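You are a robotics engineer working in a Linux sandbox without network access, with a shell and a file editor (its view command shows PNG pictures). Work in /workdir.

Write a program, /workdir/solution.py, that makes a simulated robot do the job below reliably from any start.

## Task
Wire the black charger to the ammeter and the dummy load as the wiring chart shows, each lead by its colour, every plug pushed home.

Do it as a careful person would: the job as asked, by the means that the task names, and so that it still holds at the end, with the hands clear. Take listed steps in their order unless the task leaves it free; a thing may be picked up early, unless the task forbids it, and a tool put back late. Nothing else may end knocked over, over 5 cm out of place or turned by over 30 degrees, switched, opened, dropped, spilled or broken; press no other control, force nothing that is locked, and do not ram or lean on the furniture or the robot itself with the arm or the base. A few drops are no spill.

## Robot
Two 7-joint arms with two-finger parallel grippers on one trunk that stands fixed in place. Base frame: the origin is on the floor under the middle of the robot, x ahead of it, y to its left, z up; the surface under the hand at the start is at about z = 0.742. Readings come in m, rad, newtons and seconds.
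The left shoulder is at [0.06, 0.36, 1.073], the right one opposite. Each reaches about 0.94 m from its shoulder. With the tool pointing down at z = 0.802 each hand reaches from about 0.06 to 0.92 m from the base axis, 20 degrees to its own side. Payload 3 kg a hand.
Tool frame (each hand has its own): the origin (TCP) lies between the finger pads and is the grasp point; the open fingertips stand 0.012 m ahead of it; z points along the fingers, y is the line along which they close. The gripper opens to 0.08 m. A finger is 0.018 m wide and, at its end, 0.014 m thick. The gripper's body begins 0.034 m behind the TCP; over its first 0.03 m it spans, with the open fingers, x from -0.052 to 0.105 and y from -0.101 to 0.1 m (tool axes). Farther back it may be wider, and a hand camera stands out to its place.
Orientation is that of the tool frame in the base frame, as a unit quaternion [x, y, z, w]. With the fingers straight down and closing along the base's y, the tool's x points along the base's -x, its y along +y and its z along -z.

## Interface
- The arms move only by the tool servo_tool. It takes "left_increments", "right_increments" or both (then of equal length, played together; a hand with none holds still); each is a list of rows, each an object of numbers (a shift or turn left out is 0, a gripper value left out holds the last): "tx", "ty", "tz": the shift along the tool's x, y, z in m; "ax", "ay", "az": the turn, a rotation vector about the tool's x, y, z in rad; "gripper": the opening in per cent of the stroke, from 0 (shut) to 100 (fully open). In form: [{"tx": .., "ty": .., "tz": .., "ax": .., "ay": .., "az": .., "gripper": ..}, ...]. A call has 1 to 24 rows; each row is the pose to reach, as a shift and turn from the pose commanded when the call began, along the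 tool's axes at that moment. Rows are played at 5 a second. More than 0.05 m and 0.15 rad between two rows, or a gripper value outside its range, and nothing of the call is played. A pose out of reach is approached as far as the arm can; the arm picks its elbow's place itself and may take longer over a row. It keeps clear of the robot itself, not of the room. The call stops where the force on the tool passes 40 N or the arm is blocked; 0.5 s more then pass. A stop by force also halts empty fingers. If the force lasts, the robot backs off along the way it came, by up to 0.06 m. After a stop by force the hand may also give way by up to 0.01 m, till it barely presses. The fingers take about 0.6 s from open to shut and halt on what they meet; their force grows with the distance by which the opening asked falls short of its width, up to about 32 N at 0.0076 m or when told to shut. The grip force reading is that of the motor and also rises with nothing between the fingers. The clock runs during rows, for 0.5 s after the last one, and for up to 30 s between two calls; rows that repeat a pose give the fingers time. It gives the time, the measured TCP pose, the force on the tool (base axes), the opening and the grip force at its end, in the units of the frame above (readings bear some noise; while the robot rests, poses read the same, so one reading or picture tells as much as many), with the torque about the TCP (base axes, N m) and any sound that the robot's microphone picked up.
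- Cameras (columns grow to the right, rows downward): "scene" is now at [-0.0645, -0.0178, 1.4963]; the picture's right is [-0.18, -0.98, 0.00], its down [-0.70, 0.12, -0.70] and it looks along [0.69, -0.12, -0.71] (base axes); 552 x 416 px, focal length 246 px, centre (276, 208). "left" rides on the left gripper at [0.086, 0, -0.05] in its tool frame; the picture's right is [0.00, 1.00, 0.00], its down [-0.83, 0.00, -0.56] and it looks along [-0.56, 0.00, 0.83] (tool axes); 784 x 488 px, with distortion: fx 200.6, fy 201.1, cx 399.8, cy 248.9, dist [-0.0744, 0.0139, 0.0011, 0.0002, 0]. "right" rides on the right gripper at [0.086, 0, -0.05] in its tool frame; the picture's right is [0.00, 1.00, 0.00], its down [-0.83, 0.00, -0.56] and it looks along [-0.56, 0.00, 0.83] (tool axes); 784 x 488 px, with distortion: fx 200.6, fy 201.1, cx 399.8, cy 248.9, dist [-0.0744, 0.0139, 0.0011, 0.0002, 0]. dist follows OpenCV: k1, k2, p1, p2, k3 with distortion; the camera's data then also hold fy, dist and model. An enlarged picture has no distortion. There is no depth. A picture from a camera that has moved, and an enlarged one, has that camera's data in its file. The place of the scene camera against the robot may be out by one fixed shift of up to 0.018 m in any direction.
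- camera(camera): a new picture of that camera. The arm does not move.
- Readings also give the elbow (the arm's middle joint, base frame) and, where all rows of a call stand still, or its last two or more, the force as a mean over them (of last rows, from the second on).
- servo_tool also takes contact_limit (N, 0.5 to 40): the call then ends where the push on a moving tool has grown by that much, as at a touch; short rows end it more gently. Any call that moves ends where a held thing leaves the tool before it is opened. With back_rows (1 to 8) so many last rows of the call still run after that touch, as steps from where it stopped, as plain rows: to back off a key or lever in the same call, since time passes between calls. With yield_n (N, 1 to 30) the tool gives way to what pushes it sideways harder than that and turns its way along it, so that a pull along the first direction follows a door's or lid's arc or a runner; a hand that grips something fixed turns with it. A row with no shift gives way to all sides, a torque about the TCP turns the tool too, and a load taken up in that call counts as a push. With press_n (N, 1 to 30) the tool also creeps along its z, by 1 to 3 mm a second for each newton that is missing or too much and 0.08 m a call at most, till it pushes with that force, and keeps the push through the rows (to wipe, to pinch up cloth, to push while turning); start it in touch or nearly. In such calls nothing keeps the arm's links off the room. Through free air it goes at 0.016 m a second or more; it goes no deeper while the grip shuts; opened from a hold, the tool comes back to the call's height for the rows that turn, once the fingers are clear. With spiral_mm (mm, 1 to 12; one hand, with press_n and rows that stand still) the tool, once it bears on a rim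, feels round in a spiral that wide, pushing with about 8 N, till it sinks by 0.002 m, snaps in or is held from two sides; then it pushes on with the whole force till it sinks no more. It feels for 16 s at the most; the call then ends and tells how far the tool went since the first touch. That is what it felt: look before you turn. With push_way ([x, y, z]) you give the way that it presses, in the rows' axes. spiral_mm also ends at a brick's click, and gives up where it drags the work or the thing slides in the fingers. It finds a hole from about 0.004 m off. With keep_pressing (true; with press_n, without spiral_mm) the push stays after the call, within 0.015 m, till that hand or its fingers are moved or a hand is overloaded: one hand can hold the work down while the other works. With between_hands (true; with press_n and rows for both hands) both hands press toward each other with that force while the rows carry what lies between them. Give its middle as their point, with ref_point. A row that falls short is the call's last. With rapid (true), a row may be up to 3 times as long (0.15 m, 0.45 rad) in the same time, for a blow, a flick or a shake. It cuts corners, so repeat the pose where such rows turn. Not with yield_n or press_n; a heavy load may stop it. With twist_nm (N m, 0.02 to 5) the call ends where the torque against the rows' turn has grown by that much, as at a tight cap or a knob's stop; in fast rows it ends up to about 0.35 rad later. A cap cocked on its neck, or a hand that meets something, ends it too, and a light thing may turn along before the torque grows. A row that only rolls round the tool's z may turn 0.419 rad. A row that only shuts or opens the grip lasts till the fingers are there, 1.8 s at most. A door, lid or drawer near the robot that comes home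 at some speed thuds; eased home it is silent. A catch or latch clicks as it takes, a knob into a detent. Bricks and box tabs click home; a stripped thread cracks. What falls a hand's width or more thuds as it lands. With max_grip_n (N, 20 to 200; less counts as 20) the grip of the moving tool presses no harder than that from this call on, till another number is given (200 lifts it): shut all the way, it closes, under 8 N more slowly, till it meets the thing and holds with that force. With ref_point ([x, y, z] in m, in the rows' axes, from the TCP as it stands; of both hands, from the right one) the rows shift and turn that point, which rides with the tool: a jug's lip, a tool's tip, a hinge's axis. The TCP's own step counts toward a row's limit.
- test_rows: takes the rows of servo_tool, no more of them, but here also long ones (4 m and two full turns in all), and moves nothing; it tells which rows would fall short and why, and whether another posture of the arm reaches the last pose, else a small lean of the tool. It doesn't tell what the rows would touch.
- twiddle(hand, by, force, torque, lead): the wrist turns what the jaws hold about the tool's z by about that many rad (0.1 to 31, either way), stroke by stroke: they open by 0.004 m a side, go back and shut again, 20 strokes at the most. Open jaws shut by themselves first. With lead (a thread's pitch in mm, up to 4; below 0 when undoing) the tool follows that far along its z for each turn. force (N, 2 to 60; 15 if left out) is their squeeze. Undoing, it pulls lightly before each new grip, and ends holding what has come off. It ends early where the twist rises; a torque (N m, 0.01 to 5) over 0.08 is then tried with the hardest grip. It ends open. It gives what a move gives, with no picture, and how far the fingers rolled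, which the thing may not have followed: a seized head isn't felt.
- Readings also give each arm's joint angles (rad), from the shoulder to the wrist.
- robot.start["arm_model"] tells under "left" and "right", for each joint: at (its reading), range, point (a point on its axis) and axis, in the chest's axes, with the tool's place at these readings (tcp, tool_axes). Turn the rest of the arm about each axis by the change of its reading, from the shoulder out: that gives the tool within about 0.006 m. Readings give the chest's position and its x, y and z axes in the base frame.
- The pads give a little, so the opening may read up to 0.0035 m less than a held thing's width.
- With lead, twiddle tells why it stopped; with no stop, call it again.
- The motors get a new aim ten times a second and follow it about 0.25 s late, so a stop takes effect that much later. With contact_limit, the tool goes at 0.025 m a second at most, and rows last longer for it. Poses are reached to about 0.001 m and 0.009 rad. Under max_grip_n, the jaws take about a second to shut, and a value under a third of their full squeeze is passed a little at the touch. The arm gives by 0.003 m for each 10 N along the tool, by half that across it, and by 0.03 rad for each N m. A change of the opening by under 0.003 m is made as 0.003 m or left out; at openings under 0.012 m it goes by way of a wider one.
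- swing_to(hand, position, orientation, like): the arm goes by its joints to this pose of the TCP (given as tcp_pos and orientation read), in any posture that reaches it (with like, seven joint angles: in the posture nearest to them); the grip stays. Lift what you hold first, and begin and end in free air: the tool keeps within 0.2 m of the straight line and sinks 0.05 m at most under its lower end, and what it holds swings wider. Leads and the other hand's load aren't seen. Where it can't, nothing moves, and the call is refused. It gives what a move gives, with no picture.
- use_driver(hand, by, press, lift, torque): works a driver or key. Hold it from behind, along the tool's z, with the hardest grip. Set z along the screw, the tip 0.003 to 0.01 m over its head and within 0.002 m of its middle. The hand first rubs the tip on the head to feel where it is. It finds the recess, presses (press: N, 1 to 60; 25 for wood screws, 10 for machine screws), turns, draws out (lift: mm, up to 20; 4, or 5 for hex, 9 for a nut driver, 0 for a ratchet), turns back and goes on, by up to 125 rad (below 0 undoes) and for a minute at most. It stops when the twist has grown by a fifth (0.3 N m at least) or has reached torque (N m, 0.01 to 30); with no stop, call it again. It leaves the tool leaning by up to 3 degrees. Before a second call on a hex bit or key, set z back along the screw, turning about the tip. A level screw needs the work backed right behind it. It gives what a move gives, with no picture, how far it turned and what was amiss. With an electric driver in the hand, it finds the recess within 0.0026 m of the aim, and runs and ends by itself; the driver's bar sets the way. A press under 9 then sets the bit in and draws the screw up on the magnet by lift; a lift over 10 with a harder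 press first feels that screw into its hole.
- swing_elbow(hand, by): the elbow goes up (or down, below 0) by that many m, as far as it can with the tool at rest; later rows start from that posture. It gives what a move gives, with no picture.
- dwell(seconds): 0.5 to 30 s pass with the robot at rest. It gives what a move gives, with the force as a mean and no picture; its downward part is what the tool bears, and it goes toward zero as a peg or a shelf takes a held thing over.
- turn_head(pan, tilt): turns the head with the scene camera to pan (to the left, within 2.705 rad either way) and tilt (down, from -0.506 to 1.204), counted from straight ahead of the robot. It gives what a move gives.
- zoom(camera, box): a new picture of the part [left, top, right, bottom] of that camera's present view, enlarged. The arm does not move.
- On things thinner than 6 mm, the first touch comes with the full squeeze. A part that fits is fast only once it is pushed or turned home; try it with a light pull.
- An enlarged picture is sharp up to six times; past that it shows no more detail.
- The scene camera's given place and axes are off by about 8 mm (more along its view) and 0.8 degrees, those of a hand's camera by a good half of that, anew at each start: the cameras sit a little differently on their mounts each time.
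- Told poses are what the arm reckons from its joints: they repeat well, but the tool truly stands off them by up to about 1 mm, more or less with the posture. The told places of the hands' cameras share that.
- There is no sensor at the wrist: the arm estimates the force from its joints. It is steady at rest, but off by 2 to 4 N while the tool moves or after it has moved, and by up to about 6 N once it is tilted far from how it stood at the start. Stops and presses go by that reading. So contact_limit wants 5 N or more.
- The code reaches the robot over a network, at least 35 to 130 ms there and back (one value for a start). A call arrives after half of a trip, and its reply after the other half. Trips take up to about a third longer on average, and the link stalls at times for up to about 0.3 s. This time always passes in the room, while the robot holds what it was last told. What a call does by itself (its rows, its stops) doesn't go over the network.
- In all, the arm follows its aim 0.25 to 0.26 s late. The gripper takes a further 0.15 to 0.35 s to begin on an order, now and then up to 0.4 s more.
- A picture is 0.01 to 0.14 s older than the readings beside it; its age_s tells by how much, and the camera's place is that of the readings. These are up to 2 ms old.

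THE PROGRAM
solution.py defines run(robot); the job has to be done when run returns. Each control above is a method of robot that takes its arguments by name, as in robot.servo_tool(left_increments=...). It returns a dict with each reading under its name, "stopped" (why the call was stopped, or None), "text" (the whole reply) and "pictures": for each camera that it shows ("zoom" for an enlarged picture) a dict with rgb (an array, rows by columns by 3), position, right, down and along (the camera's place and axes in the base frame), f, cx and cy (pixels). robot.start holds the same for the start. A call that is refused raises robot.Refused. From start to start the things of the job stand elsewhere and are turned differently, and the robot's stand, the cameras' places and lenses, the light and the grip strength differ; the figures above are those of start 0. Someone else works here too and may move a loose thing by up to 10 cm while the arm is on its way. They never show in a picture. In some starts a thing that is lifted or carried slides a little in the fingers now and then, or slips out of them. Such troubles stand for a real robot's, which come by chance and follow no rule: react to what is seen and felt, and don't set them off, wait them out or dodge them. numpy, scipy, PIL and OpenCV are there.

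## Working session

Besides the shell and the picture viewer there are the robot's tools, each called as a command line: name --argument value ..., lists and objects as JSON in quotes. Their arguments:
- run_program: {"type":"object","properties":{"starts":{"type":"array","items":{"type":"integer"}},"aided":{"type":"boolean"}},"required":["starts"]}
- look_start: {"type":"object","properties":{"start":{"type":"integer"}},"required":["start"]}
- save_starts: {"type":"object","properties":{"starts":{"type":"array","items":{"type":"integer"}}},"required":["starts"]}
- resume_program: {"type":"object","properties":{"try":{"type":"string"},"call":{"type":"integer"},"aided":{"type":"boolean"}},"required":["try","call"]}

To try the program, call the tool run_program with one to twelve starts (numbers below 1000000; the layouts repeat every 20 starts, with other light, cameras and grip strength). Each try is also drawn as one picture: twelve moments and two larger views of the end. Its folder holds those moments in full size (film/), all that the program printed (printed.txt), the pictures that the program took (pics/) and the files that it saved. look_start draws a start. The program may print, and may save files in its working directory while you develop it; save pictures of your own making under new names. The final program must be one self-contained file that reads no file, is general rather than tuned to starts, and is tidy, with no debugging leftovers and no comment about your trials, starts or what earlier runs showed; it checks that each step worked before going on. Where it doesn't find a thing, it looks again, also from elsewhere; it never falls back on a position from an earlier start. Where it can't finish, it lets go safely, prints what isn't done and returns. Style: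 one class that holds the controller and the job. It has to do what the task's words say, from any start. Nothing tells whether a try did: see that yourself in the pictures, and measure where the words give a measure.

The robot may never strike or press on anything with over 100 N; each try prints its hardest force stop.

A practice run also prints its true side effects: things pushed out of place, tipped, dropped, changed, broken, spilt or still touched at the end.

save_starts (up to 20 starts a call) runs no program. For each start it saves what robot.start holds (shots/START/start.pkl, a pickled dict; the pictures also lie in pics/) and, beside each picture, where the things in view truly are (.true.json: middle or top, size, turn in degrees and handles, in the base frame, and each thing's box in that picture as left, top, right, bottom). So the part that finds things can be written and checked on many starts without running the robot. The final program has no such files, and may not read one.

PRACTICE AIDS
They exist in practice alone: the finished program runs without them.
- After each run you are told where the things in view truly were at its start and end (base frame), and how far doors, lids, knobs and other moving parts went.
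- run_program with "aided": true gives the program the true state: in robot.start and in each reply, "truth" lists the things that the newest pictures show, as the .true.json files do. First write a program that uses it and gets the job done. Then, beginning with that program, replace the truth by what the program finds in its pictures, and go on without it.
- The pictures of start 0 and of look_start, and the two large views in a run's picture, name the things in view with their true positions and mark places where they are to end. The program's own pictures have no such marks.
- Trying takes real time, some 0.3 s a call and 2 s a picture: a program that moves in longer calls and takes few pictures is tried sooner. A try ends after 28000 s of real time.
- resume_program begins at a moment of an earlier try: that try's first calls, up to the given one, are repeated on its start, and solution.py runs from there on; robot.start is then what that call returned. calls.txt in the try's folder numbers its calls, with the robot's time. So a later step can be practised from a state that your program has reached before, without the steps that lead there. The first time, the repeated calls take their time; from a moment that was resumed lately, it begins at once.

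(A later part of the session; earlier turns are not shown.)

View /workdir/pics/s.png

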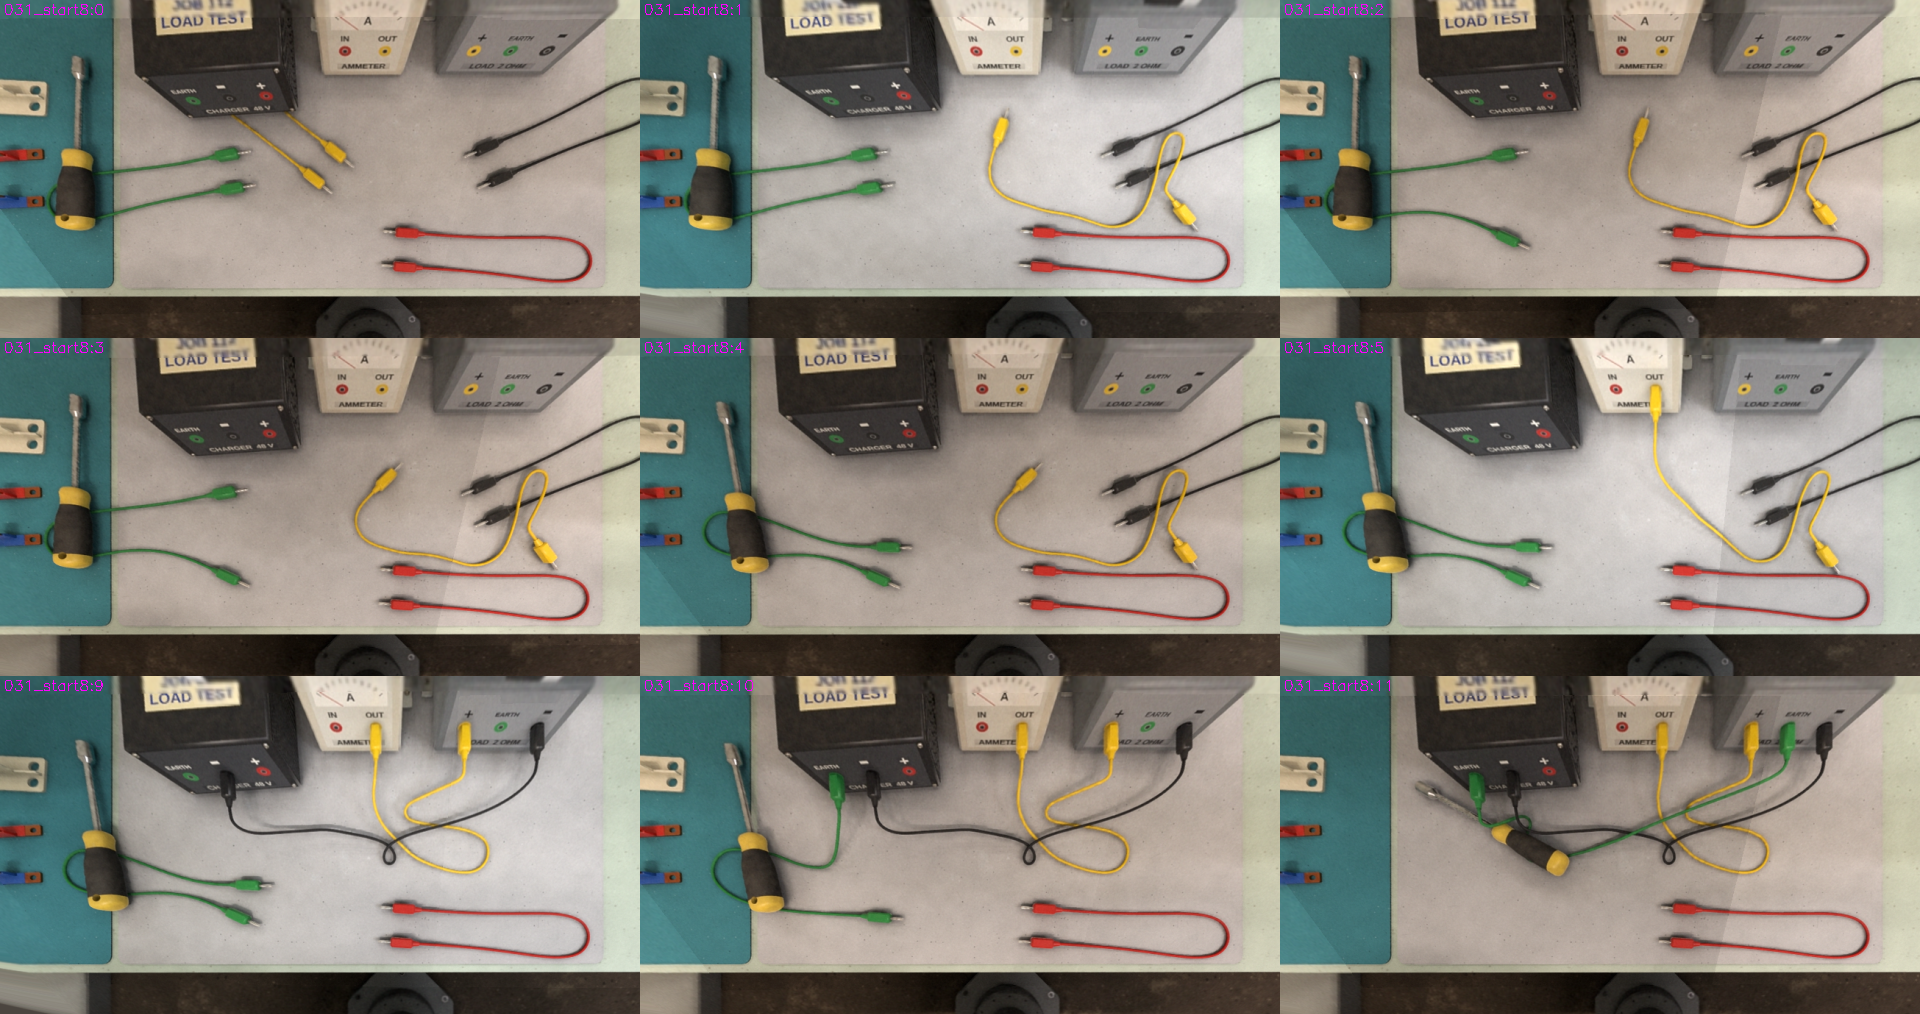

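```bash
cd /workdir; wc -l dev/p_*.py; cat dev/p_head.py; cat dev/p_motion.py
```

```text
   56 dev/p_head.py
  807 dev/p_job.py
  278 dev/p_motion.py
  534 dev/p_vision.py
 1675 total
"""Wires the charger to the ammeter and the dummy load with four banana leads."""
from contextlib import suppress
from functools import lru_cache
from itertools import product
from types import SimpleNamespace as Rec

import cv2
import numpy as np
from scipy.optimize import least_squares
from scipy.spatial.transform import Rotation

rad = np.radians
UP = np.array([0.0, 0.0, 1.0])

TABLE = 0.742
SOCKET_HEIGHT = 0.042
APRON, APRON_SIDE = 0.30, 0.35  # the free bench reaches this far in front of the panels, and to either side

# The wiring chart: every lead joins the two sockets of its own colour.
CHART = {
    "red": ("charger", "ammeter"),
    "yellow": ("ammeter", "load"),
    "black": ("charger", "load"),
    "green": ("charger", "load"),
}
# Width, depth and height of each case, and how far left of its middle the sockets sit.
DEVICES = {
    "charger": Rec(size=(0.150, 0.255, 0.089), sockets={"green": 0.044, "black": 0.0, "red": -0.044}),
    "ammeter": Rec(size=(0.106, 0.110, 0.112), sockets={"red": 0.024, "yellow": -0.024}),
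    "load": Rec(size=(0.150, 0.130, 0.092), sockets={"yellow": 0.044, "green": 0.0, "black": -0.044}),
}
RING_RADIUS = 0.0075
# How a thin cable shifts the red, green and blue of the bench behind it.
CABLE_TINT = {"red": (0.6, -0.6, -0.5), "yellow": (0.5, 0.3, -0.9), "green": (-0.9, 0.7, -0.3), "black": (-0.4, -0.4, -0.4)}

# A plug is measured from its shoulder, the face that meets the panel.
PIN, BODY, TAIL = 0.016, 0.030, 0.009
PLUG_HALF, CHAMFER = 0.0065, 0.0024
FLAT = PLUG_HALF - CHAMFER
CABLE_LENGTH = 0.53

HANDS = ("left", "right")
SIDE = {"left": 1, "right": -1}
SHOULDER = np.array([0.06, 0.36, 1.073])
FINGERS_DOWN = np.diag([-1.0, 1.0, -1.0])
ON_CHAMFERS = 0.0138  # with a wider opening the fingers hold a plug by its chamfers
GRIP_BACK = 0.022     # the tool's middle grips this far behind a plug's shoulder
GRIP_LIFT = 0.0045    # the fingertips stay this high, above any cable that lies beside the plug
GRIP_OPEN = 0.027     # opening with which the fingers go round a plug
LEAD_REACH = 0.40     # a plug is never laid farther than this from its seated twin
OPEN_GROUND = 0.12    # this far from the cases a plug can be gripped however it is turned
GIVE = 0.0003         # metres that the arm gives for a newton

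Setback = RuntimeError  # a step didn't work; the job looks afresh and plans again


    """A pose is x, y, z of the tool, then its yaw, its tilt (fingers leaning forward, away from the
    hand's camera) and its roll about the forward direction."""

    def __init__(self, robot):
        self.robot = robot
        self.reading = robot.start
        self.troubles = (Setback, robot.Refused, ValueError, IndexError, cv2.error)
        self.mount = {hand: np.zeros(6) for hand in HANDS}
        self.white = {hand: np.ones(3, np.float32) for hand in HANDS}
        self.mat_light = dict.fromkeys(HANDS, 150.0)
        self.nominal_at, self.nominal_axes, self.aim = {}, {}, {}
        for hand in HANDS:
            at, axes = self.tool(hand)
            view = self.view_of(hand, robot.start["pictures"][hand])
            self.nominal_at[hand] = axes.T @ (view.told_at - at)
            self.nominal_axes[hand] = axes.T @ view.told_axes
            self.aim[hand] = np.array([*at, np.arctan2(-axes[1, 0], -axes[0, 0]), 0.0, 0.0])
        self.places = {}
        self.loose, self.stuck = [], []
        self.seated = set()
        self.failures = []
        self.watcher = "left"
        self.mirages = []
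        self.covered = None
        self.snagged = set()
        self.bench = self.whole_bench = None
        self.random = np.random.default_rng(0)

    # ------------------------------------------------------------------ arms

    def tool(self, hand):
        return np.array(self.reading[hand + "_tcp_pos"]), Rotation.from_quat(self.reading[hand + "_orientation"]).as_matrix()

    def opening(self, hand):
        return self.reading[hand + "_gripper_width"]

    def force(self, hand):
        return np.array(self.reading[hand + "_force"])

    @staticmethod
    def axes_of(pose):
        return Rotation.from_euler("ZXY", [pose[3], pose[5], -pose[4]]).as_matrix() @ FINGERS_DOWN

    @staticmethod
    def shifted(pose, shift):
        return pose + np.append(shift, np.zeros(3))

    @staticmethod
    def raised(pose, z):
        return np.array([*pose[:2], z, *pose[3:]])

    @staticmethod
    def between(poses, step, turn):
        """The poses along a path, at most a step and a turn apart."""
        out = []
        for a, b in zip(poses, poses[1:]):
            count = int(max(1, np.ceil(np.linalg.norm((b - a)[:3]) / step), np.ceil(np.abs((b - a)[3:]).sum() / turn)))
            out += [a + (b - a) * k / count for k in range(1, count + 1)]
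        return out

    def rows(self, hand, poses, **extra):
        at, axes = self.tool(hand)
        return [dict(zip(("tx", "ty", "tz", "ax", "ay", "az"),
                         map(float, [*(axes.T @ (pose[:3] - at)), *Rotation.from_matrix(axes.T @ self.axes_of(pose)).as_rotvec()])),
                     **extra) for pose in poses]

    def servo(self, hand, rows, **options):
        self.reading = self.robot.servo_tool(**{hand + "_increments": rows}, **options)
        return self.reading["stopped"]

    def here(self, hand):
        """The measured pose, with its yaw counted on from the last one aimed at."""
        at, axes = self.tool(hand)
        yaw, roll, tilt = Rotation.from_matrix(axes @ FINGERS_DOWN).as_euler("ZXY")
        return np.array([*at, self.aim[hand][3] + self.wrap(yaw - self.aim[hand][3]), -tilt, roll])

    def move(self, hand, *path, step=0.04, opening=None, touch=None):
        """Goes through the poses. With touch (N) it ends at a contact and tells so; any other stop is a setback.
        A hand that may be caught in a lead goes gently till it is beyond the leads' reach."""
        poses = self.between([self.here(hand), *path], step, 0.125)
        extra = {} if opening is None else {"gripper": opening / 0.08 * 100}
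        while poses:
            wary = hand in self.snagged and not touch
            count = next((k + 1 for k, pose in enumerate(poses[:23]) if wary and self.beyond_leads(pose, 0.01)), 23)
            batch, poses = poses[:count], poses[count:]
            options = {"contact_limit": touch or 12} if touch or wary else {}
            stopped = self.servo(hand, self.rows(hand, batch + batch[-1:] * (not poses), **extra), **options)
            self.aim[hand] = batch[len(batch) // 2]
            self.aim[hand] = self.here(hand)
            if self.felt_force():
                if touch:
                    return True
                self.snagged.add(hand)
            if stopped:
                raise Setback(f"the {hand} arm {stopped}")
            if self.beyond_leads(self.aim[hand]):
                self.snagged.discard(hand)
            if np.abs(self.aim[hand] - batch[-1])[:3].max() > 0.02 or np.abs(self.aim[hand] - batch[-1])[3:].max() > 0.1:
                raise Setback(f"the {hand} arm fell short of its aim")
        return False

    def felt_force(self):
        return "force" in (self.reading["stopped"] or "")

    def settle(self, hand, pose):
        """Takes out the last millimetre of a move."""
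        for _ in range(3):
            error = np.abs(self.here(hand) - pose)
            if error[:3].max() < 0.0006 and error[3:].max() < 0.01:
                break
            self.move(hand, pose)

    def grip(self, hand, opening):
        return self.servo(hand, [{"gripper": opening / 0.08 * 100}] * 2)

    def feel_in(self, hand, way):
        """Feels for a hole along a direction of the base frame, with a light push."""
        self.servo(hand, [{}] * 5, press_n=11, push_way=(self.tool(hand)[1].T @ way).tolist(), spiral_mm=4)

    def nudge(self, hand, shift, shares=(1, 1)):
        """Shifts the aim rather than the measured pose, so that a push is kept up."""
        shift = self.tool(hand)[1].T @ shift
        self.servo(hand, [dict(zip(("tx", "ty", "tz"), map(float, share * shift))) for share in shares])

    def lean(self, hand, push, rest):
        """Brings about a push by the arm's own give. Unlike a press by force, this can't shove a loose case
        farther than a few millimetres. rest is the force reading in free air."""
        self.nudge(hand, (push - rest + self.force(hand)) * GIVE)

    def ease(self, hand, rest):
        for _ in range(4):
            if np.linalg.norm(self.force(hand) - rest) > 4:
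                self.lean(hand, np.zeros(3), rest)

    def snapped(self):
        return "snap" in self.reading["text"]

    def picture(self, hand):
        return self.view_of(hand, self.robot.camera(camera=hand)["pictures"][hand])

    def close_up(self, hand, points, margin):
        """An enlarged picture of the surroundings of some points."""
        at, axes = self.tool(hand)
        view = self.view_of(hand, self.robot.start["pictures"][hand])
        view.told_at, view.told_axes = at + axes @ self.nominal_at[hand], axes @ self.nominal_axes[hand]
        around = np.reshape(points, (-1, 1, 3)) + margin * np.vstack([np.eye(3), -np.eye(3)])
        pixels = self.project(view, around.reshape(-1, 3))
        size = np.array(view.rgb.shape[1::-1])
        half = size / 2 * np.clip((np.ptp(pixels, axis=0) / size).max(), 1 / 6, 0.6)
        middle = np.clip((pixels.min(0) + pixels.max(0)) / 2, half, size - half)
        box = [int(v) for v in (*np.ceil(middle - half), *np.floor(middle + half))]
        return self.view_of(hand, self.robot.zoom(camera=hand, box=box)["pictures"]["zoom"])

    # ------------------------------------------------------------------ reach and clearance

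    def stretch(self, hand, pose):
        """Distance from the shoulder to the wrist, and the wrist's bearing from the shoulder."""
        along = self.axes_of(pose)[:, 2]
        arm = pose[:3] - 0.207 * along - SHOULDER * [1, SIDE[hand], 1]
        return np.hypot(arm @ along, np.linalg.norm(np.cross(arm, along)) - 0.088), np.arctan2(arm[1], arm[0])

    def cramp(self, hand, pose):
        """How near a pose comes to folding the elbow right up or bending the wrist right back, from 0 to 1 and beyond."""
        length, bearing = self.stretch(hand, pose)
        along = self.axes_of(pose)[:, 2]
        pitch = np.arctan2(-along[2], along @ self.heading(bearing))
        drop = SHOULDER[2] - pose[2] + 0.207 * along[2] + 0.088 * np.cos(pitch)
        forearm = np.arcsin(min(drop / length, 1)) + np.arccos(min((length ** 2 + 0.0476) / (0.7856 * length), 1)) + 0.211
        return max(0, (0.32 - length) / 0.06, (forearm - pitch - 0.15) / 0.37)

    def within_reach(self, hand, pose):
        """The pose with its yaw in the range of this hand's last joint, or None if it is out of reach."""
        length, bearing = self.stretch(hand, pose)
        middle = bearing - SIDE[hand] * rad(45)
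        turn = self.wrap(pose[3] - middle)
        if length > 0.695 or abs(turn) > rad(152):
            return None
        return np.array([*pose[:3], middle + turn, *pose[4:]])

    def at_ease(self, hand, pose):
        return self.within_reach(hand, pose) is not None and self.cramp(hand, pose) < 1

    def arm_follows(self, hand, path):
        poses = self.between([self.here(hand), *path], 1.0, 1.2)
        try:
            return "fall short" not in self.robot.test_rows(**{hand + "_increments": self.rows(hand, poses)})["text"]
        except self.robot.Refused:
            return False

    @staticmethod
    @lru_cache(None)
    def hand_points(opening):
        """Points on the fingers, and on the rest of the hand and wrist, in the tool's frame."""
        def block(xs, ys, zs):
            return np.stack(np.meshgrid(xs, ys, zs), -1).reshape(-1, 3)

        span = np.linspace
        fingers = [block(span(-0.009, 0.009, 4), side * (opening / 2 + np.array(ys)), [z]) for side in (-1, 1)
                   for z, ys in ((0.012, (0, 0.007, 0.014)), (0.005, (0, 0.014)), (-0.002, (0, 0.015)), (-0.01, (0, 0.018)),
                                 (-0.018, (0.006, 0.022)), (-0.026, (0.006, 0.026)))]
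        palm = block(span(-0.019, 0.019, 5), span(-0.101, 0.101, 35), [-0.034])
        flanks = [block([-x, x], span(-0.101, 0.101, 21), [z])
                  for x, z in ((0.019, -0.044), (0.019, -0.054), (0.02, -0.064), (0.025, -0.08), (0.032, -0.1))]
        back = block(span(-0.052, -0.022, 7), span(-0.025, 0.025, 7), [-0.045, -0.06, -0.08])
        camera = [block([x], span(-0.018, 0.018, 5), [z])
                  for x, z in ((0.1, -0.054), (0.106, -0.064), (0.088, -0.06), (0.075, -0.068))]
        angles = span(0, 2 * np.pi, 20, endpoint=False)
        wrist = [np.stack([r * np.cos(angles), r * np.sin(angles), np.full(20, z)], 1)
                 for r, z in ((0.046, -0.1), (0.05, -0.15), (0.06, -0.2))]
        return np.vstack(fingers), np.vstack([palm, *flanks, back, *camera, *wrist])

    def free_sockets(self, colour=None):
        return [(device, c) for c in CHART for device in CHART[c] if (device, c) not in self.seated and colour in (None, c)]

    def seated_plug(self, device, colour):
        return Rec(colour=colour, at=self.socket(device, colour), yaw=self.places[device][3])

    def beyond_leads(self, pose, margin=0.0):
        """Whether the fingers are so far off that no lead with both its plugs in can still hang on them."""
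        tails = [[self.along(self.seated_plug(device, colour), BODY + TAIL) for device in devices]
                 for colour, devices in CHART.items() if not self.free_sockets(colour)]
        return pose[2] > TABLE + 0.19 and all(np.linalg.norm(pose[:3] - pair, axis=1).sum() > CABLE_LENGTH + margin for pair in tails)

    def clearance(self, pose, opening, ignore=(), seated=None):
        """The hand's least distance from the cases, the plugs and (fingers apart) the bench."""
        axes = self.axes_of(pose)
        fingers, rest = (pose[:3] + part @ axes.T for part in self.hand_points(opening))
        points = np.vstack([fingers, rest])
        least = min([rest[:, 2].min() - TABLE] + [self.case_distance(device, points).min() for device in self.places])
        points = points[points[:, 2] < TABLE + SOCKET_HEIGHT + 0.03]
        plugs = [self.seated_plug(*key) for key in (self.seated if seated is None else seated)]
        for plug in plugs + [p for p in self.loose if not any(p is other for other in ignore)]:
            if len(points) and np.linalg.norm(plug.at - pose[:3]) < 0.18:
                ahead = self.heading(plug.yaw)
                for middle, half in ((-BODY / 2, (BODY / 2, PLUG_HALF, PLUG_HALF)), (-0.0125, (0.028, 0.003, 0.003))):
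                    least = min(least, self.box_distance(points, plug.at + middle * ahead, plug.yaw, np.array(half)).min())
        return least

    def route(self, start, goal, opening):
        """Poses that lead from start to goal: up, across at the lowest free height, and down."""
        for height in (0.075, 0.10, 0.13, 0.17):
            a, b = (self.raised(pose, max(pose[2], TABLE + height)) for pose in (start, goal))
            if all(self.clearance(pose, opening) > 0.012 for pose in self.between([a, b], 0.02, 0.15)[:-1]):
                break
        return [a, b, goal]

    def travel(self, hand, goal, opening=None, step=0.04):
        """Takes a hand to a pose, with the other hand out of its way."""
        self.park(HANDS[1 - HANDS.index(hand)])
        width = round(max(self.opening(hand), opening or 0), 3)
        self.move(hand, *self.route(self.here(hand), goal, width), opening=opening, step=step)

    def park(self, hand):
        """Takes a hand to its own side."""
        self.unwind(hand)
        goal, now = np.array([0.36, SIDE[hand] * 0.52, 1.05, 0, 0, 0]), self.here(hand)
        if np.abs(now - goal).max() > 0.02:
            self.move(hand, self.raised(now, max(now[2], TABLE + 0.15)), goal, step=0.048)

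    def unwind(self, hand):
        """The arm's joints wind up as it works. If they have, it lifts the hand and swings into an easy posture.
        A wrist that has turned over only lets the hand rise if the fingers lean well forward."""
        for outward in np.arange(6) * 0.04:
            joints = np.abs(self.reading[hand + "_joint angles"])
            if max(joints[2], joints[4]) < 1.0:
                return
            now = self.here(hand)
            high = np.array([min(now[0], 0.44), now[1], 1.05, now[3], rad(50) if joints[4] > 1.5 else now[4], now[5]])
            with suppress(Setback):
                self.move(hand, self.raised(now, max(now[2], TABLE + 0.13)), high, step=0.048)
            goal = np.array([0.42, high[1] + SIDE[hand] * outward, 1.05, 0, 0, 0])
            turn = float(-SIDE[hand] * self.stretch(hand, goal)[1])
            with suppress(self.robot.Refused):
                if self.here(hand)[2] > 0.97 and not self.felt_force():
                    self.reading = self.robot.swing_to(hand=hand, position=goal[:3].tolist(), orientation=[0, 1, 0, 0],
                                                       like=[turn, -0.1, 0, 2.3, 0, 1.0, turn])
                    self.aim[hand] = goal
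                    return
```

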